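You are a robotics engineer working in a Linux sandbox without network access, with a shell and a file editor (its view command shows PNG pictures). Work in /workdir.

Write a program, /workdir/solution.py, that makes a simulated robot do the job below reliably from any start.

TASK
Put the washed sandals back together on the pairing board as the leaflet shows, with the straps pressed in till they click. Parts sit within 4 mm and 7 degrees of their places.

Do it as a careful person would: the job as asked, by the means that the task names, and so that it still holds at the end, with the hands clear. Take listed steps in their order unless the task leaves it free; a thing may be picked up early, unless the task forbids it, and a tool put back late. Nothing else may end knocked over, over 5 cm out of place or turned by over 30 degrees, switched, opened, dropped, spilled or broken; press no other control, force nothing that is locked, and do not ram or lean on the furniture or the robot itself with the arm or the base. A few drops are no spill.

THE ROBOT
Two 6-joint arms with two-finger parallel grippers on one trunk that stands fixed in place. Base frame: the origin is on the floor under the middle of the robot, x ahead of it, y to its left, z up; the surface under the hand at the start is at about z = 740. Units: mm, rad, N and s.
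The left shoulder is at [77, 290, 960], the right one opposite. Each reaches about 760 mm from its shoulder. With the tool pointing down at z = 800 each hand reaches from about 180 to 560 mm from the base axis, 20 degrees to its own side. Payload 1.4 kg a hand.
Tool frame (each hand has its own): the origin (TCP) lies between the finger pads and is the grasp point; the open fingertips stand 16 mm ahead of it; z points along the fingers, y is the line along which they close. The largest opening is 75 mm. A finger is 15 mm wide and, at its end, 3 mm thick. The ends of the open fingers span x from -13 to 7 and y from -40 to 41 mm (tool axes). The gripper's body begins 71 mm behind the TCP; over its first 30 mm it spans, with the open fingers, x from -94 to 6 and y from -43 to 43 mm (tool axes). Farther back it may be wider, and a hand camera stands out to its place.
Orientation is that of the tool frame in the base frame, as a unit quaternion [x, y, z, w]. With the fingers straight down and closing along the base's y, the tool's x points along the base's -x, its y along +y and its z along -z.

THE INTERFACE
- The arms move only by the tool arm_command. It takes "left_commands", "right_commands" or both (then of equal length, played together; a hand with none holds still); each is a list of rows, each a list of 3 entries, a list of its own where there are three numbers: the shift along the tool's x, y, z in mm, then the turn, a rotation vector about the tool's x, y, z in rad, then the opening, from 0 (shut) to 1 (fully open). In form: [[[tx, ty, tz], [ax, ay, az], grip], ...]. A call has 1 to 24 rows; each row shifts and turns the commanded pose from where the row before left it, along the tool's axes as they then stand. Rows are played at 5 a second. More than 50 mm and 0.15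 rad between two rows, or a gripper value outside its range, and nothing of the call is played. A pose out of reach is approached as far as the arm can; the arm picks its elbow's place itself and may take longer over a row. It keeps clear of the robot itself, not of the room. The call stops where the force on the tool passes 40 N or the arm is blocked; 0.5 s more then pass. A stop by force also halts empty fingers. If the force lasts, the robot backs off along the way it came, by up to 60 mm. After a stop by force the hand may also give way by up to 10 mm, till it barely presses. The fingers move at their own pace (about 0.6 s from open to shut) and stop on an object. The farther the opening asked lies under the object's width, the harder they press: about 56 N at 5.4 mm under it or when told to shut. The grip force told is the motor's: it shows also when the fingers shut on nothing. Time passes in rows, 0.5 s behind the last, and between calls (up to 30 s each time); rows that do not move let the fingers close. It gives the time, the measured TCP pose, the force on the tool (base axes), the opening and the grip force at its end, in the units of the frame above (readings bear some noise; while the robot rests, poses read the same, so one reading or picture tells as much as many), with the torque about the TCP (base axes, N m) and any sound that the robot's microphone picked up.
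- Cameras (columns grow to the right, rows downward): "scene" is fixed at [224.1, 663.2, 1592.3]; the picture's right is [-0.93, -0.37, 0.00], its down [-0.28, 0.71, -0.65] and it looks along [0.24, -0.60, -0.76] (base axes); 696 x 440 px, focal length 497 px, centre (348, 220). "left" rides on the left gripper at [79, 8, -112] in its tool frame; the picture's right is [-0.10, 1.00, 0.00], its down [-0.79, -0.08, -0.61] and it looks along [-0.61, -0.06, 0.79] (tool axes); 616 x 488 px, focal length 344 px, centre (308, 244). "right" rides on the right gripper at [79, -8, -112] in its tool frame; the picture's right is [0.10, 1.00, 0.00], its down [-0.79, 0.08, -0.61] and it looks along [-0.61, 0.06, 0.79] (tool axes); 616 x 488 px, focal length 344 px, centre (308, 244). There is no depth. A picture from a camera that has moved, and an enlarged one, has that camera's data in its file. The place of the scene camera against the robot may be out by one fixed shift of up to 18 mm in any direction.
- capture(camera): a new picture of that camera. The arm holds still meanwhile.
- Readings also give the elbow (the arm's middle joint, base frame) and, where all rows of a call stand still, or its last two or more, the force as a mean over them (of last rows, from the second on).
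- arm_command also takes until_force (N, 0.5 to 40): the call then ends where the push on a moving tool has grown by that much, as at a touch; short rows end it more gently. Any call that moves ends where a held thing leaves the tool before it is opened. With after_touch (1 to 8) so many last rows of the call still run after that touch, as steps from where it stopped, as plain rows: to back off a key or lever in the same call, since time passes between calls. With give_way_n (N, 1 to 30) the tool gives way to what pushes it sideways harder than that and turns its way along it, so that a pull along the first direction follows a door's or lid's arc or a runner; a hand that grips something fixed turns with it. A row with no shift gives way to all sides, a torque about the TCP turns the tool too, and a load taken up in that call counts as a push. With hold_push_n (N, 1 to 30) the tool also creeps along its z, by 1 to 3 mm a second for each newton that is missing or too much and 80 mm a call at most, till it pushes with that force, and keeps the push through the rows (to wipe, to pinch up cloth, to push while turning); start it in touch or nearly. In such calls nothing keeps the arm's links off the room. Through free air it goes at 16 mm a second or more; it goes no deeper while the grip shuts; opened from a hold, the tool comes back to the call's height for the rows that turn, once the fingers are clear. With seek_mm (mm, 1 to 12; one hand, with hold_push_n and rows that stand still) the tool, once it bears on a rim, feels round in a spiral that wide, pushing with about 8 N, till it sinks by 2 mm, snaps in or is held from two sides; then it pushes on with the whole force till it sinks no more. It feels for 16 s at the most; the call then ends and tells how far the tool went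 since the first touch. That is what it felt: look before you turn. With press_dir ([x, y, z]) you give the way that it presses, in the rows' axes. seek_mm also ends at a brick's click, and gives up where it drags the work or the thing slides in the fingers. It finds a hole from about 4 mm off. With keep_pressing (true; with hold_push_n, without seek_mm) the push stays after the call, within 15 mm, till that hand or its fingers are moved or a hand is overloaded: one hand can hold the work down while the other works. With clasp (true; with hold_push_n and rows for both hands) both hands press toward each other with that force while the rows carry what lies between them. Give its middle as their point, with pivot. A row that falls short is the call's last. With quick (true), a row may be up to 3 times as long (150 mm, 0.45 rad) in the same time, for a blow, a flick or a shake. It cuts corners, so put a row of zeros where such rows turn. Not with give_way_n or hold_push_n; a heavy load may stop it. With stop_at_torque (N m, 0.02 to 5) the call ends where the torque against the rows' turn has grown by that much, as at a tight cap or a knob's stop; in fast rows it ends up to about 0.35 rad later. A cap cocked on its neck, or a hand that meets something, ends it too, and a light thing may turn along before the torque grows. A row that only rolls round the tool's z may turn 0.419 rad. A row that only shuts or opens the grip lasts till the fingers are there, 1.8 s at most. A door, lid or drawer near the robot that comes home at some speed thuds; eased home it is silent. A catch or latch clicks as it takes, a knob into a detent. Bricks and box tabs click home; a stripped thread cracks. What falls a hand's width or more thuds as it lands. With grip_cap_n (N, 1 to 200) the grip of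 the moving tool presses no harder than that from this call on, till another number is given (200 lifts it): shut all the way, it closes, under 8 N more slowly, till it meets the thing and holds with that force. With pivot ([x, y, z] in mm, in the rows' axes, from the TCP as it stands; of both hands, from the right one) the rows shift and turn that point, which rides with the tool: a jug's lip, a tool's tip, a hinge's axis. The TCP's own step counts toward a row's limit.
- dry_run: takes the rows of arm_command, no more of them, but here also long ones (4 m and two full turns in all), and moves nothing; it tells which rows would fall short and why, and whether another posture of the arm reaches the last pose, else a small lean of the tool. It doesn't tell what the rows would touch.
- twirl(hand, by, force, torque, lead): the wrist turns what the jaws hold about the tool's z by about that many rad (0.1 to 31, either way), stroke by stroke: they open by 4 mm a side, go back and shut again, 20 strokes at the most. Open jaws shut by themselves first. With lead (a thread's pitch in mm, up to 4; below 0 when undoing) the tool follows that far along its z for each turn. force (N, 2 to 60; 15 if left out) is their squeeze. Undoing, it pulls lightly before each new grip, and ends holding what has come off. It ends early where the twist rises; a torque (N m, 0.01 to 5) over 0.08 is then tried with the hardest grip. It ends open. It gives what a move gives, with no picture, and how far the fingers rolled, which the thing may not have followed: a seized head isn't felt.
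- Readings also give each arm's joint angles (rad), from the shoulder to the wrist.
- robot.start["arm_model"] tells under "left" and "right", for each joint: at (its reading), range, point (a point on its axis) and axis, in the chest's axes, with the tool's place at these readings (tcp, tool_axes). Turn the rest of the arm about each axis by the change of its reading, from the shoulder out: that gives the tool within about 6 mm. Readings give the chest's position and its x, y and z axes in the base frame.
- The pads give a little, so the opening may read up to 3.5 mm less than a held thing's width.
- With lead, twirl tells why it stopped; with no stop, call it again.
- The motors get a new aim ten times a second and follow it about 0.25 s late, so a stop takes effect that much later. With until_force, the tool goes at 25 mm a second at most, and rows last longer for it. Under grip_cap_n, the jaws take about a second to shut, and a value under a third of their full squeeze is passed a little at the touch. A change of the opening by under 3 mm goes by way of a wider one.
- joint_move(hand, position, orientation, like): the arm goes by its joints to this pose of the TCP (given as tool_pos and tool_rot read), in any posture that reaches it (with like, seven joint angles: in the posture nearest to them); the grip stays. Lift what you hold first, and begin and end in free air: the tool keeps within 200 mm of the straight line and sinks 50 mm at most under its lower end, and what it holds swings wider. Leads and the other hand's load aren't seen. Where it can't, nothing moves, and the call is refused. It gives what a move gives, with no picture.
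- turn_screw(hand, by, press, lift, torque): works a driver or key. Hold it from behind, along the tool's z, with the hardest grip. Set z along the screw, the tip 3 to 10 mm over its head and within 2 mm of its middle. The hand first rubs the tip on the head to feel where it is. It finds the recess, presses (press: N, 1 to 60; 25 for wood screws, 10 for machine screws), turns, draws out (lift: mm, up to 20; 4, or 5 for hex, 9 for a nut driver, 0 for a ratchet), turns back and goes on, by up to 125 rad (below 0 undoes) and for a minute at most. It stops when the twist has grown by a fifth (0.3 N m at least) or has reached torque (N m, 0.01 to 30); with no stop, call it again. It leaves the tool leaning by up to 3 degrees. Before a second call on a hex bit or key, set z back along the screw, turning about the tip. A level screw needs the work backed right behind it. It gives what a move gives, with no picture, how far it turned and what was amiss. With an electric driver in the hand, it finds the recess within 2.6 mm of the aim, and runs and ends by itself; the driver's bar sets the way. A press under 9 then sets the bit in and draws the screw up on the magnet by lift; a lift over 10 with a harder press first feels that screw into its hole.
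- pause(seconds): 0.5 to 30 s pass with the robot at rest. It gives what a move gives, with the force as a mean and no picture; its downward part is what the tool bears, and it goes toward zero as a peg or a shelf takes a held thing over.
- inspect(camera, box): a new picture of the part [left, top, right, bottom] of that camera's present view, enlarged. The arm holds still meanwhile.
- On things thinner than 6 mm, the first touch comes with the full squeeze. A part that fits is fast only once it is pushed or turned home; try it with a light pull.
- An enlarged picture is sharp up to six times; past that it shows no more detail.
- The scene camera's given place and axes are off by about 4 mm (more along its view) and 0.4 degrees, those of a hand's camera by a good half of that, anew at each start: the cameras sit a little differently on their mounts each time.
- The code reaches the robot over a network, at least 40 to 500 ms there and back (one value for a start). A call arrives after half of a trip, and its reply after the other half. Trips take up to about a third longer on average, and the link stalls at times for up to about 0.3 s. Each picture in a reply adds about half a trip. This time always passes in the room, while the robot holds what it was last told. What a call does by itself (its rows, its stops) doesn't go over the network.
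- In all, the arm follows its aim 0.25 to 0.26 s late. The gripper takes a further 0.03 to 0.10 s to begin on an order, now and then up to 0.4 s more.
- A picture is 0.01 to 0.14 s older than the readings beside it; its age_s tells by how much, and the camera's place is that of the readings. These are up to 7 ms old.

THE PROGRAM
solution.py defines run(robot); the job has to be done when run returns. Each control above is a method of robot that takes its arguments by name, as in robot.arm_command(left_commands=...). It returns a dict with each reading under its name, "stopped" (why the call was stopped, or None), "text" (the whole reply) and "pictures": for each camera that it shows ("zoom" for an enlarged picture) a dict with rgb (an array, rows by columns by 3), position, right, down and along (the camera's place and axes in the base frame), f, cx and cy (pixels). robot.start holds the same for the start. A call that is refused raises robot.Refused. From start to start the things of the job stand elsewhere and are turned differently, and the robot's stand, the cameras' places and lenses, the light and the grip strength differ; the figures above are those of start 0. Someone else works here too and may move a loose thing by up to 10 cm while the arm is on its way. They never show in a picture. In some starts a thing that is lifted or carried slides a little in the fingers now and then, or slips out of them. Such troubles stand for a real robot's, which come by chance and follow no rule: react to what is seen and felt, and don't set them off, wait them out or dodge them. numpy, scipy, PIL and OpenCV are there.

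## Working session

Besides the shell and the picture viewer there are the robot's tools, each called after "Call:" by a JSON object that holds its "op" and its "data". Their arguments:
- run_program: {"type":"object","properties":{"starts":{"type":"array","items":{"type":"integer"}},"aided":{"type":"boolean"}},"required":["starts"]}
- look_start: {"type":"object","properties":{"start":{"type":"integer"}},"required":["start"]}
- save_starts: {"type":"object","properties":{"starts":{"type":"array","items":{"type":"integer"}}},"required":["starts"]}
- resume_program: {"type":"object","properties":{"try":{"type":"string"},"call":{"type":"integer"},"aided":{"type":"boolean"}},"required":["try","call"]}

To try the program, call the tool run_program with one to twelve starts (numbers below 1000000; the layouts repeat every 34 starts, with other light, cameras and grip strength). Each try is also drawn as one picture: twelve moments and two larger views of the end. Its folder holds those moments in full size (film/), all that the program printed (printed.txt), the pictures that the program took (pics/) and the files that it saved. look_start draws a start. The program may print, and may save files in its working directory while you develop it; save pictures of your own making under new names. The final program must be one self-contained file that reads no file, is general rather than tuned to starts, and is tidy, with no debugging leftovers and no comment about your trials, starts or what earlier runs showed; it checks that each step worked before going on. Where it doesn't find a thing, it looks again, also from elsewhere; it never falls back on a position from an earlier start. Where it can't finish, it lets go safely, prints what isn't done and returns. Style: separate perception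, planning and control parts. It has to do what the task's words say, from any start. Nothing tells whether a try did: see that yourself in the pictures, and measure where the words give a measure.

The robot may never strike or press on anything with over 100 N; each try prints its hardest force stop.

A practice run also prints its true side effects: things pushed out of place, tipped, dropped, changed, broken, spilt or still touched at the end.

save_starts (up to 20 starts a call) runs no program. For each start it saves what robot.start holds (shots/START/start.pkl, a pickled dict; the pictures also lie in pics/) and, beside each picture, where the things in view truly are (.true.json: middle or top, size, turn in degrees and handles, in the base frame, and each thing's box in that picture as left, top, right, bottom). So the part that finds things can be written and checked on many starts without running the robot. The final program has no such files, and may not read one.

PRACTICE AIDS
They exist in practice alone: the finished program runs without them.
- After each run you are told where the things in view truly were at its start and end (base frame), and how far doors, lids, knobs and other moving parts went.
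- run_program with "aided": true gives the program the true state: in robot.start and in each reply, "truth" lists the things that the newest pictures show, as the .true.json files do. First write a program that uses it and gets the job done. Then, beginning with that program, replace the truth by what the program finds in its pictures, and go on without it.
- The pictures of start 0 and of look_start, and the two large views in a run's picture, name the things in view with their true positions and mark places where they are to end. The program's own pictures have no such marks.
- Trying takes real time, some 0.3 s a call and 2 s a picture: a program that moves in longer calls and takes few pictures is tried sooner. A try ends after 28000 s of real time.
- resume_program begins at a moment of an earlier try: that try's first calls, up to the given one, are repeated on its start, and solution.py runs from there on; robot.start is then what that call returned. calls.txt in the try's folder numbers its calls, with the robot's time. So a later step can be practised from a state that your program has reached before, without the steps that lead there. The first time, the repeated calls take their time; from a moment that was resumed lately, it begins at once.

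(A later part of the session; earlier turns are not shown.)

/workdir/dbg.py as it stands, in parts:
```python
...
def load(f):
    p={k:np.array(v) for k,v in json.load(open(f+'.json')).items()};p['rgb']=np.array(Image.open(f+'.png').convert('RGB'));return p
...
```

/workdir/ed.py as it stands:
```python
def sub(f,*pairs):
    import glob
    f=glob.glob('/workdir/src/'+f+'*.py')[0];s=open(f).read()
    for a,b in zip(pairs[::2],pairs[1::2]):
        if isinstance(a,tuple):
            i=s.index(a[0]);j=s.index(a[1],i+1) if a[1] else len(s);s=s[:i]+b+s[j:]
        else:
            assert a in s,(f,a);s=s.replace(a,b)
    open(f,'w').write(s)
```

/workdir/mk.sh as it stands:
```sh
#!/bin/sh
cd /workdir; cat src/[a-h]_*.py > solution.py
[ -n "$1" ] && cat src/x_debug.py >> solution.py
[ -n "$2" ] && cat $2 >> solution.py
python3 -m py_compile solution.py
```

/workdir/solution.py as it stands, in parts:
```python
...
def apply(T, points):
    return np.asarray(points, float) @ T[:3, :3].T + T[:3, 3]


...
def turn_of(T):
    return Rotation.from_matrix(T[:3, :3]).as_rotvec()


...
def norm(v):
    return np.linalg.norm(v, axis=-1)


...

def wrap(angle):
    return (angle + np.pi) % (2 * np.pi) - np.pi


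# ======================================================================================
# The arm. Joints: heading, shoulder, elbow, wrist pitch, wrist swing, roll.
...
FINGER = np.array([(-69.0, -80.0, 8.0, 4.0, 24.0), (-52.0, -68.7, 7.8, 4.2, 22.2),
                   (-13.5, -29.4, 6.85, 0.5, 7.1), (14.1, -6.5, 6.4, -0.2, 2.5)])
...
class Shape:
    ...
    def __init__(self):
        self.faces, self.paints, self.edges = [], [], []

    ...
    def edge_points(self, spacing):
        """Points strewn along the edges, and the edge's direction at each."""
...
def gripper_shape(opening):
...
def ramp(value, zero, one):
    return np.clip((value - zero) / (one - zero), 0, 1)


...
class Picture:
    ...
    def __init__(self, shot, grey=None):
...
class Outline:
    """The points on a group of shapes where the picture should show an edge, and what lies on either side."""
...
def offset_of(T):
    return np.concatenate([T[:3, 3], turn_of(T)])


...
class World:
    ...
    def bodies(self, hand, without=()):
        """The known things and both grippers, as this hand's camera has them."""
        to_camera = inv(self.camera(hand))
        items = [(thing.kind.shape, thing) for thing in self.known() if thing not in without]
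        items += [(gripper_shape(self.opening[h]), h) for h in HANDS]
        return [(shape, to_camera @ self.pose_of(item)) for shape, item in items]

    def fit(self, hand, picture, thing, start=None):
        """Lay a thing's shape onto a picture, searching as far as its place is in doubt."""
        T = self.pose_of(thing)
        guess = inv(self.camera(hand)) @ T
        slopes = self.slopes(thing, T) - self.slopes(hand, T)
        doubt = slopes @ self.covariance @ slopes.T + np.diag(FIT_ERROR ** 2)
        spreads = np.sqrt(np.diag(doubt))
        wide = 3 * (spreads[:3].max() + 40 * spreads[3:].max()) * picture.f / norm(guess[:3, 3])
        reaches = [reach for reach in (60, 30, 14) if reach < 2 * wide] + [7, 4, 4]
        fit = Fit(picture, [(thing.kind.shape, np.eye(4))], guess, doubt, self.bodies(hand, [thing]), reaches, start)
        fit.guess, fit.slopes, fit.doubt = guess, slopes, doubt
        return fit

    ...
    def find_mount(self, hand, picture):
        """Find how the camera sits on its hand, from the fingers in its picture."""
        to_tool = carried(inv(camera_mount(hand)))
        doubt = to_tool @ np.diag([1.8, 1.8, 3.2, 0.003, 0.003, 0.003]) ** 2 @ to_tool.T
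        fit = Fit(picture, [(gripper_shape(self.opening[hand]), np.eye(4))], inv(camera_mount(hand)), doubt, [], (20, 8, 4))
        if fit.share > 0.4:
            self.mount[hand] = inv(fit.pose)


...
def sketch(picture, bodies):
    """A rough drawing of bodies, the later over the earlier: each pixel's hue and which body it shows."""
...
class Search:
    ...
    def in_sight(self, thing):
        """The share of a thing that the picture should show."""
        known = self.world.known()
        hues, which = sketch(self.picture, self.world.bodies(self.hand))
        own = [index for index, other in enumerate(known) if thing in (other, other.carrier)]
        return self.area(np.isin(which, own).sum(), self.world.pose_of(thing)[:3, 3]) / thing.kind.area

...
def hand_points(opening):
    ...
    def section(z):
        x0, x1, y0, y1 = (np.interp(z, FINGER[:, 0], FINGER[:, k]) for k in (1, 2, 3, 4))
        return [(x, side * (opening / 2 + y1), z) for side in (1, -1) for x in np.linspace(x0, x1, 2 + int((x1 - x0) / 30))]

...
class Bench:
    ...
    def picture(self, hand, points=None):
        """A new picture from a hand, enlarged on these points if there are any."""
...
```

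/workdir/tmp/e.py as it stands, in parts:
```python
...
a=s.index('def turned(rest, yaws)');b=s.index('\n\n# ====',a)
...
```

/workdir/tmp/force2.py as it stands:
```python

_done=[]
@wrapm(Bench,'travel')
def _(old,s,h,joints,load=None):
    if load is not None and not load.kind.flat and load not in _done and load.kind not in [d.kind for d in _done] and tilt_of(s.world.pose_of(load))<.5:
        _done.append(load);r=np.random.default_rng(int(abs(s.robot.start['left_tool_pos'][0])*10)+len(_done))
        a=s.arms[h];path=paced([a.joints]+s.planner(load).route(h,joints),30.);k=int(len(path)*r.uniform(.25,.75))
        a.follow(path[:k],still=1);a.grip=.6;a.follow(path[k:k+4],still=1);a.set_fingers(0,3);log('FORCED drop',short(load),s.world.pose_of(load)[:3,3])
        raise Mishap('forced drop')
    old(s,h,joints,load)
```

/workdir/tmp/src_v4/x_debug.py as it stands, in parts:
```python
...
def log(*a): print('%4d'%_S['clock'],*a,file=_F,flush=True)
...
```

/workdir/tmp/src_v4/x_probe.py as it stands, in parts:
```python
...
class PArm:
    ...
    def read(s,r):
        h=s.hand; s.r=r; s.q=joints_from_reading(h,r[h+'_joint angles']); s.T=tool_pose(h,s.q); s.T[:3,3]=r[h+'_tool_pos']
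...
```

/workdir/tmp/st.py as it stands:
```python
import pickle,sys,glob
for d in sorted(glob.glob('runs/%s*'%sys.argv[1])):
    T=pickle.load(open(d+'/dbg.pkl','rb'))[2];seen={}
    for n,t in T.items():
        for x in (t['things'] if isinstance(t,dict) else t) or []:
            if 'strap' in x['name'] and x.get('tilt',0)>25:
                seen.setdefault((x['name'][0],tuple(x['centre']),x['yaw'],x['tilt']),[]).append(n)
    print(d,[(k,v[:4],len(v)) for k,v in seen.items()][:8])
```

```bash
cd /workdir && cat > tmp/st2.py <<'E'
import pickle,sys,glob,re
for d in sorted(glob.glob('runs/02*')):
    try: T=pickle.load(open(d+'/dbg.pkl','rb'))[2]
    except Exception: continue
    if not T: continue
    L=open(d+'/log.txt').read().split('\n');cur=None;o=[]
    for l in L:
        if ' PICK ' in l: cur=l.split()[2];inhand=0
        if 'in hand' in l: inhand=1
        m=re.search(r'MISHAP p(\d+).*(left the tool|slipped)',l)
        if m:
            n=int(m[1]);nm={'SL':'left sandal','SR':'right sandal','BL':'left cork','BR':'right cork','Y':'yellow','R':'red in'}.get(cur) or {'Y':'yellow','R':'red in'}[cur[0]]
            v=[(x['centre'][2],x.get('tilt')) for k in range(n+1,n+5) for x in ((T.get(k)['things'] if isinstance(T.get(k),dict) else T.get(k)) or []) if x['name'].startswith(nm)]
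            o.append((cur,inhand,v[:1]))
    if o: print(d[5:],*o)
E
python3 tmp/st2.py | tr -d "',()"; ./mk.sh dbg tmp/force2.py
```

```text
022_start36 SL 1 [765.0 4]
022_start42 SL 1 [768.0 0] BL 0 [747.0 0]
022_start56 BR 0 [747.0 0]
023_start101 SL 1 [748.0 0]
023_start76 R1 0 [772.0 0]
025_start39 BL 0 [747.0 0]
025_start62 SR 0 [748.0 0] SR 0 [748.0 0]
025_start65 SR 1 [768.0 0] BR 1 [747.0 0]
026_start62 BR 0 [747.0 0]
026_start65 SL 0 [748.0 0]
027_start112 BR 1 [766.0 12]
028_start104 SL 1 [767.0 13]
028_start121 BR 1 [747.0 0] BR 0 [747.0 0]
```

Call:
{"op": "run_program", "data": {"starts": [104,117,121,128,132,134], "aided": true}}

```text
start 104: the program ran to its end; ended at 819 s after 411 calls; force stops 0; side effects: none; picture: runs/029_start104/film.png
truly, at the start (base frame, mm): left sandal sole middle [476.0, 320.0, 748.0], turned -18.0 degrees; left cork footbed middle [401.0, -244.0, 747.0], turned 0.0 degrees; right sandal sole middle [418.0, -105.0, 748.0], turned -13.0 degrees; right cork footbed middle [325.0, 554.0, 747.0], turned 80.0 degrees; yellow toe strap middle [317.0, 126.0, 765.0], turned -161.0 degrees; red instep strap middle [471.0, 490.0, 772.0], turned -172.0 degrees; yellow toe strap middle [261.0, -13.0, 764.0], turned 179.0 degrees; red instep strap middle [352.0, -346.0, 772.0], turned -148.0 degrees; leaflet middle [675.0, 50.0, 883.0], turned -90.0 degrees
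truly, at the end (base frame, mm): left sandal sole middle [458.0, 159.0, 760.0], turned -1.0 degrees; left cork footbed middle [457.0, 158.0, 769.0], turned -1.0 degrees; right sandal sole middle [459.0, 42.0, 760.0], turned 0.0 degrees; right cork footbed middle [459.0, 42.0, 769.0], turned 0.0 degrees; yellow toe strap middle [499.0, 158.0, 782.0], turned 179.0 degrees; red instep strap middle [440.0, 159.0, 790.0], turned 179.0 degrees; yellow toe strap middle [500.0, 43.0, 782.0], turned -180.0 degrees; red instep strap middle [441.0, 42.0, 790.0], turned 0.0 degrees; steel sieve middle [345.0, -535.0, 748.0], turned -90.0 degrees; red drain bung middle [442.0, -535.0, 760.0], turned -90.0 degrees; wooden draining board middle [490.0, -535.0, 748.0], turned -90.0 degrees; blue roller brush middle [523.0, -535.0, 771.0], turned -90.0 degrees; red scrap tray middle [440.0, 750.0, 752.0], turned -90.0 degrees; leaflet middle [669.0, -540.0, 883.0], turned -90.0 degrees
left sole: the left arm did not get there: stopped in row 12 (left hand): the held thing left the tool; the commanded pose is now the measured one
left sole: the left arm did not get there: stopped in row 9 (left hand): the held thing left the tool; the commanded pose is now the measured one
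left footbed: the right arm did not get there: stopped in row 11 (right hand): the held thing left the tool; the commanded pose is now the measured one
right footbed: the left arm did not get there: stopped in row 13 (left hand): the held thing left the tool; the commanded pose is now the measured one
left toe strap: forced drop
left instep strap: forced drop
Both sandals are together.

start 117: the program ran to its end; ended at 721 s after 331 calls; force stops 0; side effects: none; picture: runs/029_start117/film.png
truly, at the start (base frame, mm): left sandal sole middle [413.0, 227.0, 748.0], turned -170.0 degrees; left cork footbed middle [421.0, -386.0, 747.0], turned 154.0 degrees; right sandal sole middle [393.0, -186.0, 748.0], turned -180.0 degrees; right cork footbed middle [402.0, 425.0, 747.0], turned 4.0 degrees; yellow toe strap middle [343.0, 33.0, 764.0], turned -86.0 degrees; red instep strap middle [713.0, 259.0, 772.0], turned 0.0 degrees; yellow toe strap middle [330.0, -65.0, 764.0], turned -1.0 degrees; red instep strap middle [573.0, -215.0, 772.0], turned -98.0 degrees; leaflet middle [719.0, -131.0, 883.0], turned -88.0 degrees
truly, at the end (base frame, mm): left sandal sole middle [508.0, 57.0, 760.0], turned 1.0 degrees; left cork footbed middle [509.0, 57.0, 769.0], turned 0.0 degrees; right sandal sole middle [509.0, -59.0, 760.0], turned 0.0 degrees; right cork footbed middle [510.0, -58.0, 769.0], turned 0.0 degrees; yellow toe strap middle [549.0, 57.0, 782.0], turned 1.0 degrees; red instep strap middle [490.0, 56.0, 790.0], turned -179.0 degrees; yellow toe strap middle [550.0, -58.0, 782.0], turned 0.0 degrees; red instep strap middle [491.0, -59.0, 790.0], turned 0.0 degrees; steel sieve middle [395.0, -635.0, 748.0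], turned -90.0 degrees; red drain bung middle [492.0, -635.0, 760.0], turned -90.0 degrees; red scrap tray middle [490.0, 650.0, 752.0], turned -90.0 degrees; wooden draining board middle [540.0, -635.0, 748.0], turned -90.0 degrees; blue roller brush middle [573.0, -635.0, 771.0], turned -90.0 degrees
left toe strap: forced drop
left instep strap: forced drop
Both sandals are together.

start 121: the program ran to its end; ended at 898 s after 425 calls; force stops 0; side effects: none; picture: runs/029_start121/film.png
truly, at the start (base frame, mm): left sandal sole middle [426.0, 148.0, 748.0], turned -8.0 degrees; left cork footbed middle [417.0, -514.0, 747.0], turned -118.0 degrees; right sandal sole middle [511.0, -310.0, 748.0], turned 7.0 degrees; right cork footbed middle [403.0, 360.0, 747.0], turned -81.0 degrees; yellow toe strap middle [338.0, 27.0, 764.0], turned -18.0 degrees; red instep strap middle [644.0, 164.0, 772.0], turned -34.0 degrees; yellow toe strap middle [358.0, -144.0, 764.0], turned 32.0 degrees; red instep strap middle [340.0, -334.0, 772.0], turned -25.0 degrees; leaflet middle [725.0, -110.0, 883.0], turned -90.0 degrees
truly, at the end (base frame, mm): left sandal sole middle [508.0, -43.0, 760.0], turned 0.0 degrees; left cork footbed middle [508.0, -44.0, 769.0], turned 0.0 degrees; right sandal sole middle [508.0, -158.0, 760.0], turned 0.0 degrees; right cork footbed middle [507.0, -158.0, 769.0], turned 0.0 degrees; yellow toe strap middle [549.0, -158.0, 782.0], turned 0.0 degrees; red instep strap middle [490.0, -43.0, 790.0], turned 0.0 degrees; yellow toe strap middle [549.0, -43.0, 782.0], turned 180.0 degrees; red instep strap middle [490.0, -158.0, 790.0], turned -180.0 degrees; red scrap tray middle [490.0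, 550.0, 752.0], turned -90.0 degrees; steel sieve middle [395.0, -735.0, 748.0], turned -90.0 degrees; red drain bung middle [492.0, -735.0, 760.0], turned -90.0 degrees
left sole: it is not between the fingers
right footbed: the left arm did not get there: stopped in row 11 (left hand): the held thing left the tool; the commanded pose is now the measured one
left toe strap: forced drop
left instep strap: forced drop
Both sandals are together.

start 128: the program ran to its end; ended at 902 s after 409 calls; force stops 0; side effects: none; picture: runs/029_start128/film.png
truly, at the start (base frame, mm): left sandal sole middle [491.0, 211.0, 748.0], turned -6.0 degrees; left cork footbed middle [450.0, -404.0, 747.0], turned 27.0 degrees; right sandal sole middle [498.0, -202.0, 748.0], turned -27.0 degrees; right cork footbed middle [456.0, 423.0, 747.0], turned 110.0 degrees; yellow toe strap middle [345.0, 195.0, 764.0], turned 171.0 degrees; red instep strap middle [726.0, 294.0, 772.0], turned -61.0 degrees; yellow toe strap middle [338.0, -61.0, 764.0], turned -22.0 degrees; red instep strap middle [730.0, -343.0, 772.0], turned -68.0 degrees; steel sieve middle [395.0, -635.0, 748.0], turned -90.0 degrees; red drain bung middle [492.0, -635.0, 760.0], turned -90.0 degrees; wooden draining board middle [540.0, -635.0, 748.0], turned -90.0 degrees; blue roller brush middle [573.0, -635.0, 771.0], turned -90.0 degrees; leaflet middle [719.0, 0.0, 883.0], turned -90.0 degrees
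truly, at the end (base frame, mm): left sandal sole middle [509.0, 59.0, 760.0], turned 0.0 degrees; left cork footbed middle [508.0, 58.0, 769.0], turned 0.0 degrees; right sandal sole middle [508.0, -58.0, 760.0], turned 0.0 degrees; right cork footbed middle [508.0, -57.0, 769.0], turned 0.0 degrees; yellow toe strap middle [550.0, 59.0, 782.0], turned -1.0 degrees; red instep strap middle [491.0, 59.0, 790.0], turned -180.0 degrees; yellow toe strap middle [549.0, -58.0, 782.0], turned 1.0 degrees; red instep strap middle [490.0, -58.0, 790.0], turned 0.0 degrees; steel sieve middle [395.0, -635.0, 748.0], turned -90.0 degrees; red drain bung middle [492.0, -635.0, 760.0], turned -90.0 degrees; red scrap tray middle [490.0, 650.0, 752.0], turned -90.0 degrees; wooden draining board middle [540.0, -635.0, 748.0], turned -90.0 degrees; blue roller brush middle [573.0, -635.0, 771.0], turned -90.0 degrees
left toe strap: forced drop
left toe strap: it is not where it was seen before
left instep strap: forced drop
Both sandals are together.

start 132: the program ran to its end; ended at 1430 s after 598 calls; force stops 0; side effects: instep left on the floor; picture: runs/029_start132/film.png
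truly, at the start (base frame, mm): left sandal sole middle [437.0, 316.0, 748.0], turned 10.0 degrees; left cork footbed middle [497.0, -305.0, 747.0], turned 87.0 degrees; right sandal sole middle [425.0, -126.0, 748.0], turned -13.0 degrees; right cork footbed middle [691.0, 407.0, 747.0], turned -179.0 degrees; yellow toe strap middle [364.0, 450.0, 764.0], turned -120.0 degrees; red instep strap middle [499.0, 563.0, 772.0], turned 153.0 degrees; yellow toe strap middle [345.0, 49.0, 764.0], turned 10.0 degrees; red instep strap middle [586.0, -146.0, 772.0], turned -14.0 degrees; steel sieve middle [395.0, -535.0, 748.0], turned -90.0 degrees; red drain bung middle [492.0, -535.0, 760.0], turned -90.0 degrees; wooden draining board middle [540.0, -535.0, 748.0], turned -90.0 degrees; blue roller brush middle [573.0, -535.0, 771.0], turned -90.0 degrees; leaflet middle [718.0, -540.0, 883.0], turned -90.0 degrees
truly, at the end (base frame, mm): left sandal sole middle [508.0, 157.0, 760.0], turned 1.0 degrees; left cork footbed middle [508.0, 157.0, 769.0], turned 0.0 degrees; right sandal sole middle [508.0, 42.0, 760.0], turned 0.0 degrees; right cork footbed middle [508.0, 43.0, 769.0], turned 0.0 degrees; yellow toe strap middle [549.0, 157.0, 782.0], turned -179.0 degrees; red instep strap middle [-394.0, 605.0, 14.0], turned 52.0 degrees; yellow toe strap middle [549.0, 42.0, 782.0], turned 0.0 degrees; red instep strap middle [490.0, 157.0, 790.0], turned 1.0 degrees; steel sieve middle [395.0, -535.0, 748.0], turned -90.0 degrees; red drain bung middle [492.0, -535.0, 760.0], turned -90.0 degrees; wooden draining board middle [540.0, -535.0, 748.0], turned -90.0 degrees; blue roller brush middle [573.0, -535.0, 771.0], turned -90.0 degrees; red scrap tray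 middle [490.0, 750.0, 752.0], turned -90.0 degrees
left toe strap: forced drop
left instep strap: forced drop
right instep strap: it was not found
right instep strap: it was not found
Not done: right instep strap

start 134: the program ran to its end; ended at 608 s after 311 calls; force stops 0; side effects: none; picture: runs/029_start134/film.png
truly, at the start (base frame, mm): left sandal sole middle [528.0, 184.0, 748.0], turned 3.0 degrees; left cork footbed middle [456.0, -424.0, 747.0], turned -36.0 degrees; right sandal sole middle [519.0, -268.0, 748.0], turned -4.0 degrees; right cork footbed middle [442.0, 363.0, 747.0], turned 42.0 degrees; yellow toe strap middle [341.0, -26.0, 764.0], turned 74.0 degrees; red instep strap middle [724.0, 258.0, 772.0], turned 177.0 degrees; yellow toe strap middle [340.0, 93.0, 764.0], turned -21.0 degrees; red instep strap middle [682.0, -345.0, 772.0], turned 95.0 degrees; leaflet middle [720.0, -67.0, 883.0], turned -89.0 degrees
truly, at the end (base frame, mm): left sandal sole middle [507.0, 8.0, 760.0], turned 1.0 degrees; left cork footbed middle [507.0, 7.0, 769.0], turned 1.0 degrees; right sandal sole middle [508.0, -108.0, 760.0], turned 0.0 degrees; right cork footbed middle [509.0, -107.0, 769.0], turned 0.0 degrees; yellow toe strap middle [549.0, -108.0, 782.0], turned 180.0 degrees; red instep strap middle [489.0, 8.0, 790.0], turned 1.0 degrees; yellow toe strap middle [548.0, 9.0, 782.0], turned -179.0 degrees; red instep strap middle [490.0, -108.0, 790.0], turned 179.0 degrees; steel sieve middle [395.0, -685.0, 748.0], turned -90.0 degrees; red scrap tray middle [490.0, 600.0, 752.0], turned -90.0 degrees; red drain bung middle [492.0, -685.0, 760.0], turned -90.0 degrees; wooden draining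 board middle [540.0, -685.0, 748.0], turned -90.0 degrees; blue roller brush middle [573.0, -685.0, 771.0], turned -90.0 degrees
left toe strap: forced drop
left instep strap: forced drop
Both sandals are together.
```

```bash
cd /workdir && python3 tmp/st.py 029 | sed 's/\.0//g' | tr -d "'()" | sed 's/, \[[0-9, ]*\], [0-9]*//g' | cut -c1-330; grep -E '^ *[0-9]+ {1,3}[A-Za-z]' runs/029_start132/log.txt | grep -B3 -A6 "drop R" | cut -c1-130
```

```text
runs/029_start104 [y, 432, 110, 779, 98, 123, y, 432, 110, 822, 102, 126, y, 385, 276, 788, 96, 86, y, 385, 278, 754, -71, 90, y, 386, 281, 802, -107, 94, r, 546, 403, 772, 20, 180, r, 545, 404, 813, 20, 179, r, 412, 282, 799, 102, 111]
runs/029_start117 []
runs/029_start121 [y, 359, 64, 764, 100, 180, y, 358, 64, 804, 100, 178, y, 432, 80, 797, 121, 111, y, 427, 90, 754, 123, 90, y, 426, 90, 795, 153, 91, y, 435, 99, 790, 58, 90, y, 432, 100, 754, -25, 90, y, 430, 101, 804, -7, 97]
runs/029_start128 [y, 313, 420, 754, 160, 90, y, 312, 420, 798, -21, 90, y, 417, 179, 788, -116, 91, y, 416, 180, 754, -135, 90, y, 413, 180, 802, -168, 93, r, 530, 419, 754, -60, 90, r, 530, 419, 800, 16, 90]
runs/029_start132 [y, 462, 284, 764, -170, 180, y, 463, 286, 807, -169, 178, y, 435, 279, 794, -91, 111, y, 438, 288, 754, -90, 90, y, 437, 288, 797, -78, 91, y, 409, 301, 787, -62, 90, y, 410, 300, 754, -163, 90, y, 409, 300, 803, 150, 93]
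runs/029_start134 [y, 447, 150, 754, 51, 90, y, 447, 150, 796, 3, 90]
 583 PICK R1 left cost 0.2 final 1 at -0 lean 21 cant 0 tw 0 from 501,553,151 to 477,147,-2
 603   in hand [ 0.1  0.4  0.4  0.4 -0.2  0.3] width 27.4 reaches 2
 610 TOLD left None ['heard: thud, thud, thud']
 612 FORCED drop R1 [462.4 294.4 821.2]
 612 MISHAP p103 forced drop
 612 PUT_IN R1 False  [-18.9 147.3  62.9   7.    5.1  53.3]
 637 PICK R2 right cost 2.6 final 1 at 0 lean 35 cant -15 tw 0 from 564,-161,164 to 477,147,178
 660   in hand [-0.1  1.5 -1.8  0.8 -0.6 -0.8] width 27.6 reaches 1
 704 TOLD right None ['heard: snap']
 707   centred [-0.2 -1.8  0.9  0.5  0.3  0.1]
```

```bash
cd /workdir && cp -r src tmp/src_v5 && ./mk.sh && python3 - <<'E'
import ast,re,collections
s=open('solution.py').read();t=ast.parse(s)
names=collections.Counter(re.findall(r'[A-Za-z_]\w*',re.sub(r'""".*?"""|#.*?\n','',s,flags=re.S)))
d=set()
for n in ast.walk(t):
    if isinstance(n,(ast.FunctionDef,ast.ClassDef)): d.add(n.name)
    if isinstance(n,ast.Name) and isinstance(n.ctx,ast.Store): d.add(n.id)
    if isinstance(n,ast.Attribute) and isinstance(n.ctx,ast.Store): d.add(n.attr)
    if isinstance(n,ast.alias): d.add(n.asname or n.name)
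    if isinstance(n,ast.arg): d.add(n.arg)
print([x for x in d if names[x]<2])
loads={n.attr for n in ast.walk(t) if isinstance(n,ast.Attribute) and isinstance(n.ctx,ast.Load)}
print('attrs never read',{n.attr for n in ast.walk(t) if isinstance(n,ast.Attribute) and isinstance(n.ctx,ast.Store)}-loads)
for f in ast.walk(t):
    if isinstance(f,ast.FunctionDef):
        st={n.id for n in ast.walk(f) if isinstance(n,ast.Name) and isinstance(n.ctx,ast.Store)}|{a.arg for a in f.args.args};ld={n.id for n in ast.walk(f) if isinstance(n,ast.Name) and isinstance(n.ctx,ast.Load)}
        if st-ld-{'_','self'}: print(f.name,st-ld-{'_'})
print(len(s.split('\n')),'lines; longest',max(map(len,s.split('\n'))),sum(len(l)>125 for l in s.split('\n')))
E
sed -n 1,60p src/a_*.py; cat src/c_*.py
```

```text
['wrap']
attrs never read {'step'}
hand_points {'y0'}
in_sight {'hues'}
section {'y0'}
2018 lines; longest 132 9
"""Puts a pair of sandals together on the pairing board: soles, footbeds, toe straps, instep straps.

Perception lays the parts' known shapes onto the hand cameras' pictures. Planning chooses an arm, a grasp and a
way for each part. Control lines the part up by sight, lets it sink into its seat and presses straps till they click.
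"""

from collections import namedtuple

import cv2
import numpy as np
from scipy import ndimage
from scipy.optimize import linprog
from scipy.spatial.transform import Rotation

# ======================================================================================
# Geometry. Poses are 4 x 4 matrices, lengths are mm, angles rad.
# ======================================================================================

UP = np.array([0.0, 0.0, 1.0])
TABLE_Z = 740.0
HANDS = ("left", "right")
SIDE = {"left": 1.0, "right": -1.0}
OTHER = {"left": "right", "right": "left"}


def pose(shift=(0, 0, 0), turn=(0, 0, 0)):
    """The pose with this place and this rotation vector."""
    T = np.eye(4)
    T[:3, :3] = cv2.Rodrigues(np.array(turn, float))[0]
    T[:3, 3] = shift
    return T


def flat_pose(x, y, z, yaw):
    return pose((x, y, z), (0, 0, yaw))


def inv(T):
    out = np.zeros_like(T)
    out[..., :3, :3] = np.swapaxes(T[..., :3, :3], -1, -2)
    out[..., :3, 3] = -np.einsum("...ji,...j->...i", T[..., :3, :3], T[..., :3, 3])
    out[..., 3, 3] = 1.0
    return out


def apply(T, points):
    return np.asarray(points, float) @ T[:3, :3].T + T[:3, 3]


def shifted(T, shift):
    out = T.copy()
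    out[..., :3, 3] += shift
    return out


def turn_of(T):
    return Rotation.from_matrix(T[:3, :3]).as_rotvec()


def yaw_of(T):
# ======================================================================================
# Perception: pictures, and laying a shape's edges onto the edges in a picture.
# ======================================================================================

# For each paint: the colour that it is told by, how telling that colour is, and its brightness.
HUE = np.array([NONE, BLUE, RED, YELLOW, CORK, CORK, WHITE, CORK, CORK, PLAIN, BLACK])
TELLING = np.array([0, 4, 6, 5, 3, 3, 1, 3, 3, 0, 7])
BRIGHTNESS = np.array([1.0, 0.4, 0.5, 1.0, 1.0, 0.55, 1.2, 0.88, 0.55, 1.0, 0.2])


def ramp(value, zero, one):
    return np.clip((value - zero) / (one - zero), 0, 1)


def likeness(hue, rgb):
    """From 0 to 1, how well colours (the table being about 1, 1, 1) go with this hue."""
    logs = np.log(rgb + 0.02)
    red, blue = logs[..., 0] - logs[..., 1], logs[..., 2] - logs[..., 1]
    if hue == BLUE:
        return ramp(blue - red, 0.35, 0.65) * ramp(blue, 0.2, 0.35)
    if hue == RED:
        return ramp(red, 0.5, 0.8) * ramp(blue, -0.7, -0.4)
    if hue == YELLOW:
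        return ramp(blue, -0.62, -0.9) * ramp(red, 0.5, 0.35)
    if hue == CORK:
        return ramp(red - blue, 0.15, 0.38) * ramp(red, 0.7, 0.5) * ramp(blue, -1.0, -0.75)
    grey = ramp(np.hypot(red, blue), 0.45, 0.25)
    if hue == WHITE:
        return grey * ramp(rgb[..., 1], 0.3, 0.5)
    if hue == BLACK:
        return grey * ramp(rgb[..., 1], 0.62, 0.45)
    return np.ones(rgb.shape[:-1], np.float32)


class Picture:
    """A picture with its colours balanced on the grey table. Poses here are in its camera's frame."""

    def __init__(self, shot, grey=None):
        rgb = np.asarray(shot["rgb"], np.float32)
        self.grey = self.table_grey(rgb) if grey is None else grey
        self.rgb = cv2.GaussianBlur(rgb, (0, 0), 0.6) / self.grey
        self.f, self.centre = float(shot["f"]), np.array([shot["cx"], shot["cy"]]) - 0.5
        self.size = np.array(rgb.shape[1::-1])
        self.read_pose = pose(shot["position"])
        axes = np.column_stack([shot["right"], shot["down"], shot["along"]])
        self.read_pose[:3, :3] = Rotation.from_matrix(axes).as_matrix()

    @staticmethod
    def table_grey(rgb):
        pixels = cv2.resize(rgb, None, fx=0.2, fy=0.2, interpolation=cv2.INTER_AREA).reshape(-1, 3) + 1
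        grey = np.ones(3, np.float32)
        for spread in (1.5, 1.2):
            ratio = (pixels / grey).max(1) / (pixels / grey).min(1)
            pale = pixels[ratio <= max(spread, np.percentile(ratio, 5))]
            grey = np.median(pale[pale[:, 1] >= 0.6 * np.percentile(pale[:, 1], 95)], axis=0)
        return grey.astype(np.float32)

    def pixels(self, points):
        return self.centre + self.f * points[..., :2] / np.maximum(points[..., 2:], 1.0)

    def rays(self, pixels):
        flat = (np.asarray(pixels, float) - self.centre) / self.f
        return np.concatenate([flat, np.ones(flat.shape[:-1] + (1,))], -1)

    def holds(self, pixels, margin=0):
        return np.all((pixels >= margin) & (pixels <= self.size - 1 - margin), -1)

    def colours(self, pixels):
        pixels = pixels.astype(np.float32)
        return cv2.remap(self.rgb, pixels[..., 0], pixels[..., 1], cv2.INTER_LINEAR, borderMode=cv2.BORDER_REPLICATE)


def cast(rays, bodies):
    """What each ray meets first among (shape, pose) pairs: depth, paint, the face's normal and which body."""
    depth, paint = np.full(len(rays), 1e6), np.full(len(rays), NONE)
    normal, which = np.zeros((len(rays), 3)), np.full(len(rays), -1)
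    for index, (shape, T) in enumerate(bodies):
        faces, normals = apply(T, shape.faces), shape.normals @ T[:3, :3].T
        offsets = np.sum(normals * faces[:, 0], 1)
        front = np.flatnonzero((offsets < 0) & (faces[..., 2].max(1) > 1))
        near = np.arange(len(rays))
        if faces[..., 2].min() > 1:
            flat = (faces[..., :2] / faces[..., 2:]).reshape(-1, 2)
            near = np.flatnonzero(np.all((rays[:, :2] >= flat.min(0)) & (rays[:, :2] <= flat.max(0)), 1))
        if not len(front) or not len(near):
            continue
        walls = np.cross(faces[front], np.roll(faces[front], -1, 1))
        inside = rays[near] @ walls[:, 0].T <= 0
        for k in (1, 2, 3):
            inside &= rays[near] @ walls[:, k].T <= 0
        ray, face = np.nonzero(inside)
        ray, face = near[ray], front[face]
        reach = offsets[face] / np.minimum(np.sum(rays[ray] * normals[face], 1), -1e-9)
        order = np.argsort(-reach)
        order = order[reach[order] < depth[ray[order]]]
        ray, face = ray[order], face[order]
        depth[ray], paint[ray], normal[ray], which[ray] = reach[order], shape.paints[face], normals[face], index
    return depth, paint, normal, which


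class Outline:
    """The points on a group of shapes where the picture should show an edge, and what lies on either side."""

    def __init__(self, picture, group, T, others, spacing=6.0):
        self.step = step = np.clip(spacing * norm(T[:3, 3]) / picture.f, 1.2, 5.0)
        strewn = [(G,) + shape.edge_points(step) for shape, G in group]
        points = np.vstack([apply(G, p) for G, p, _ in strewn])
        runs = np.vstack([d @ G[:3, :3].T for G, _, d in strewn])
        seen = apply(T, points)
        pixels = picture.pixels(seen)
        along = picture.pixels(apply(T, points + runs)) - pixels
        keep = np.flatnonzero(picture.holds(pixels, 4) & (seen[:, 2] > 20) & (norm(along) > 0.2 * picture.f / norm(seen)))
        bodies = [(shape, T @ G) for shape, G in group] + others
        keep = keep[cast(picture.rays(pixels[keep]), bodies)[0] > seen[keep, 2] - 0.5]
        points, pixels, along, depth = points[keep], pixels[keep], unit(along[keep]), seen[keep, 2]
        across = np.column_stack([-along[:, 1], along[:, 0]])
        probes = pixels + np.array([-3.0, -0.6, 0.6, 3.0])[:, None, None] * across
        depths, paints, normals, which = cast(picture.rays(probes.reshape(-1, 2)), bodies)
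        upward = normals @ picture.read_pose[2, :3]
        depths, paints, upward, which = (v.reshape(4, len(points)) for v in (depths, paints, upward, which))
        shade = np.log(BRIGHTNESS[paints] * (0.65 + 0.35 * np.maximum(upward, 0)))
        shade -= 0.2 * ((depths > depth + 4) & (paints == BLUE))
        hues = HUE[paints]
        step_up, wide_step = shade[2] - shade[1], shade[3] - shade[0]
        clean = (hues[0] == hues[1]) & (hues[2] == hues[3]) & np.all(paints != PLAIN, 0)
        clean &= ~np.any((which >= len(group)) & (depths < depth - 1), 0)
        crease = (np.abs(step_up) > 0.18) & (step_up * wide_step > 0.03) & (hues[1] != BLACK) & (hues[1] != WHITE)
        border = TELLING[paints[1:3]].max(0) > 1
        keep = clean & np.where(hues[1] == hues[2], crease, border)
        self.points, self.pixels, self.along, self.across = points[keep], pixels[keep], along[keep], across[keep]
        self.paints, self.step_up = paints[1:3, keep].T, np.sign(step_up[keep])
        self.border = HUE[self.paints[:, 0]] != HUE[self.paints[:, 1]]
        self.weight = np.where(self.border, 1.0, 0.6) * np.where(np.any(self.paints == BARK, 1), 0.3, 1.0)

    def find_edges(self, picture, reach):
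        """For each point, the offsets across the edge where the picture has a fitting step, and their worth."""
        offsets = np.arange(-reach - 4, reach + 5.0)
        lines = self.pixels[:, None] + offsets[:, None] * self.across[:, None]
        rgb = np.mean([picture.colours(lines + k * self.along[:, None]) for k in (-2, -1, 0, 1, 2)], 0)
        before, after = (rgb[:, :-6] + rgb[:, 1:-5]) / 2, (rgb[:, 5:-1] + rgb[:, 6:]) / 2
        change = rgb[:, 4:-2] - rgb[:, 2:-4]
        steep, worth = np.zeros(change.shape[:2]), np.zeros(change.shape[:2])
        hues = HUE[self.paints]
        for first, second in np.unique(hues, axis=0):
            rows = (hues[:, 0] == first) & (hues[:, 1] == second)
            a, b = before[rows], after[rows]
            if first == second:
                steep[rows] = np.maximum(change[rows].sum(-1) * self.step_up[rows, None], 0) / 1.7
                worth[rows] = np.maximum(likeness(first, a), likeness(first, b)) * (0.3 + 0.7 * likeness(first, (a + b) / 2))
                continue
            if TELLING[second] > TELLING[first]:
                first, second, a, b = second, first, b, a
            steep[rows] = norm(change[rows])
            worth[rows] = np.maximum(likeness(first, a) - likeness(first, b), 0) * (0.4 + 0.6 * likeness(second, b))
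        worth *= ramp(steep / (norm(before + after) / 2 + 0.1), 0.02, 0.12) * picture.holds(lines[:, 3:-3], 2)
        left, middle, right = steep[:, :-2], steep[:, 1:-1], steep[:, 2:]
        worth = worth[:, 1:-1] * ((middle >= left) & (middle > right))
        worth *= middle / (ndimage.maximum_filter1d(middle, 7, axis=1) + 1e-9)
        places = offsets[4:-4] + 0.5 * (right - left) / np.maximum(2 * middle - left - right, 1e-6)
        best = np.argsort(-worth, 1)[:, :4]
        return np.take_along_axis(places, best, 1).clip(-reach - 1, reach + 1), np.take_along_axis(worth, best, 1)

    def slopes(self, picture, T):
        """How far each point has moved across its edge at pose T, and how that changes with the pose."""
        seen = apply(T, self.points)
        moved = np.sum((picture.pixels(seen) - self.pixels) * self.across, 1)
        grad = np.column_stack([self.across, -np.sum(self.across * seen[:, :2], 1) / seen[:, 2]])
        grad = (grad * picture.f / seen[:, 2:]) @ T[:3, :3]
        return moved, np.hstack([grad, np.cross(self.points, grad)])


def offset_of(T):
    return np.concatenate([T[:3, 3], turn_of(T)])


class Fit:
    """The pose that lays a group of shapes onto a picture, from a guess and its covariance in the group's frame.

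    `share` is the part of the expected edges that was found. `sharpness` and `pull` are the normal equations
    of the picture alone at that pose.
    """

    def __init__(self, picture, group, guess, covariance, others, reaches=(16, 6, 3), start=None):
        self.pose, self.share, self.count = guess if start is None else start, 0.0, 0
        self.sharpness, self.pull = np.zeros((6, 6)), np.zeros(6)
        prior = np.linalg.inv(covariance)
        for reach in reaches:
            outline = Outline(picture, group, self.pose, others)
            if len(outline.points) < 12:
                self.share, self.count = 0.0, 0
                return
            places, worth = outline.find_edges(picture, reach)
            weight = outline.weight * np.where(outline.border | (reach < 8) | (outline.paints[:, 0] >= CORK), 1.0, 0.2)
            weight *= min(1.0, 40.0 / weight.sum())
            for blur in np.geomspace(reach * 0.6, max(0.7, reach * 0.15), 7):
                moved, slopes = outline.slopes(picture, self.pose)
                gaps = places - moved[:, None]
                belief = worth * np.exp(-0.5 * (gaps / blur) ** 2)
                belief /= belief.sum(1, keepdims=True) + 0.12
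                found = belief.sum(1)
                scale = weight / (0.7 * blur) ** 2
                self.sharpness = slopes.T @ (slopes * (found * scale)[:, None])
                pull = slopes.T @ ((belief * gaps).sum(1) * scale)
                step = np.linalg.solve(self.sharpness + prior, pull - prior @ offset_of(inv(guess) @ self.pose))
                self.pose, self.pull = self.pose @ pose(step[:3], step[3:]), pull - self.sharpness @ step
            self.share, self.count = np.sum(weight * (found > 0.5)) / weight.sum(), int(np.sum(found > 0.5))
```

```bash
cd /workdir && cat > tmp/e.py <<'E'
from ed import sub
sub('a_','''def wrap(angle):
    return (angle + np.pi) % (2 * np.pi) - np.pi


''','''def ramp(value, zero, one):
    return np.clip((value - zero) / (one - zero), 0, 1)


''','''def yaw_of(T):''','''def offset_of(T):
    return np.concatenate([T[:3, 3], turn_of(T)])


def yaw_of(T):''')
sub('c_','''def ramp(value, zero, one):
    return np.clip((value - zero) / (one - zero), 0, 1)


''','','''def offset_of(T):
    return np.concatenate([T[:3, 3], turn_of(T)])


''','','The points on a group of shapes where','The points on a shape where',
'''    def __init__(self, picture, group, T, others, spacing=6.0):
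        self.step = step = np.clip(spacing * norm(T[:3, 3]) / picture.f, 1.2, 5.0)
        strewn = [(G,) + shape.edge_points(step) for shape, G in group]
        points = np.vstack([apply(G, p) for G, p, _ in strewn])
        runs = np.vstack([d @ G[:3, :3].T for G, _, d in strewn])
''','''    def __init__(self, picture, shape, T, others):
        points, runs = shape.edge_points(np.clip(6 * norm(T[:3, 3]) / picture.f, 1.2, 5.0))
''','[(shape, T @ G) for shape, G in group] + others','[(shape, T)] + others','(which >= len(group))','(which > 0)',
'''lays a group of shapes onto a picture, from a guess and its covariance in the group's frame.''','''lays a shape onto a picture, from a guess and its covariance in the shape's frame.''',
'''picture, group, guess, covariance, others, reaches=(16, 6, 3), start=None):
        self.pose, self.share, self.count = guess if start is None else start, 0.0, 0''','''picture, shape, guess, covariance, others, reaches):
        self.pose, self.share, self.count = guess, 0.0, 0''','Outline(picture, group,','Outline(picture, shape,')
sub('d_','thing, start=None):','thing):','[(thing.kind.shape, np.eye(4))], guess, doubt, self.bodies(hand, [thing]), reaches, start)','thing.kind.shape, guess, doubt, self.bodies(hand, [thing]), reaches)',
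'[(gripper_shape(self.opening[hand]), np.eye(4))]','gripper_shape(self.opening[hand])')
sub('e_','''        hues, which = sketch(self.picture, self.world.bodies(self.hand))
        own''','''        which = sketch(self.picture, self.world.bodies(self.hand))[1]
        own''')
sub('f_','x0, x1, y0, y1 = (np.interp(z, FINGER[:, 0], FINGER[:, k]) for k in (1, 2, 3, 4))','x0, x1, y1 = (np.interp(z, FINGER[:, 0], FINGER[:, k]) for k in (1, 2, 4))')
E
PYTHONPATH=. python3 tmp/e.py; ./mk.sh; awk 'length>125{print NR": "$0}' solution.py; grep -n "\.fit(" solution.py; ./mk.sh dbg
```

```text
867:         patches = [(count, self.point_at(middle, TABLE_Z + kind.height / 2)) for count, middle in zip(stats[1:, 4], middles[1:])]
1152:         spots = np.mgrid[TABLE_EDGE + 40:150:22, -NEIGHBOURS:NEIGHBOURS:22, 0:1].reshape(3, -1).T + (*self.board[:2], TABLE_Z)
1209:         columns = [self.tool_costs(hand, poses @ grasp.pose, opening or wide_enough(grasp)) + grasp.cost / 2 for grasp in grasps]
1299:                           @ pose(-camera_mount(hand)[:3, 3] - share * distance * FREE_VIEW) for turn, lean, share in choices])
1310:             points = np.vstack([points, apply(self.thing.pose, np.vstack([self.thing.kind.shape.corners, self.thing.kind.middle]))])
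1316:             cost = np.maximum(18 - self.ground.gaps(swept, 2).min(1), 0) + 20 * np.maximum(3 - self.ground.gaps(swept, 0).min(1), 0)
1498:     return [(hand, np.array([*point[:2], TABLE_Z]), distance, turn * SIDE[hand]) for hand, turn in zip(hands, (0, -1.0, 0.9))]
1673:                     return self.put_down(hand, thing, self.taken_at[hand] @ thing.pose if place is None else place, checked=False)
1799:         return norm(error[:2]) < 4 and abs(error[5]) < 0.1 and self.foot_heights(thing, seat).max() < 0.65 * seat.fitting.depth
732:        fit = self.fit(hand, picture, thing)
800:        fit = world.fit(self.hand, self.picture, thing)
807:            fit = world.fit(self.hand, self.picture, thing)
967:        return self.world.fit(self.hand, self.picture, thing)
```

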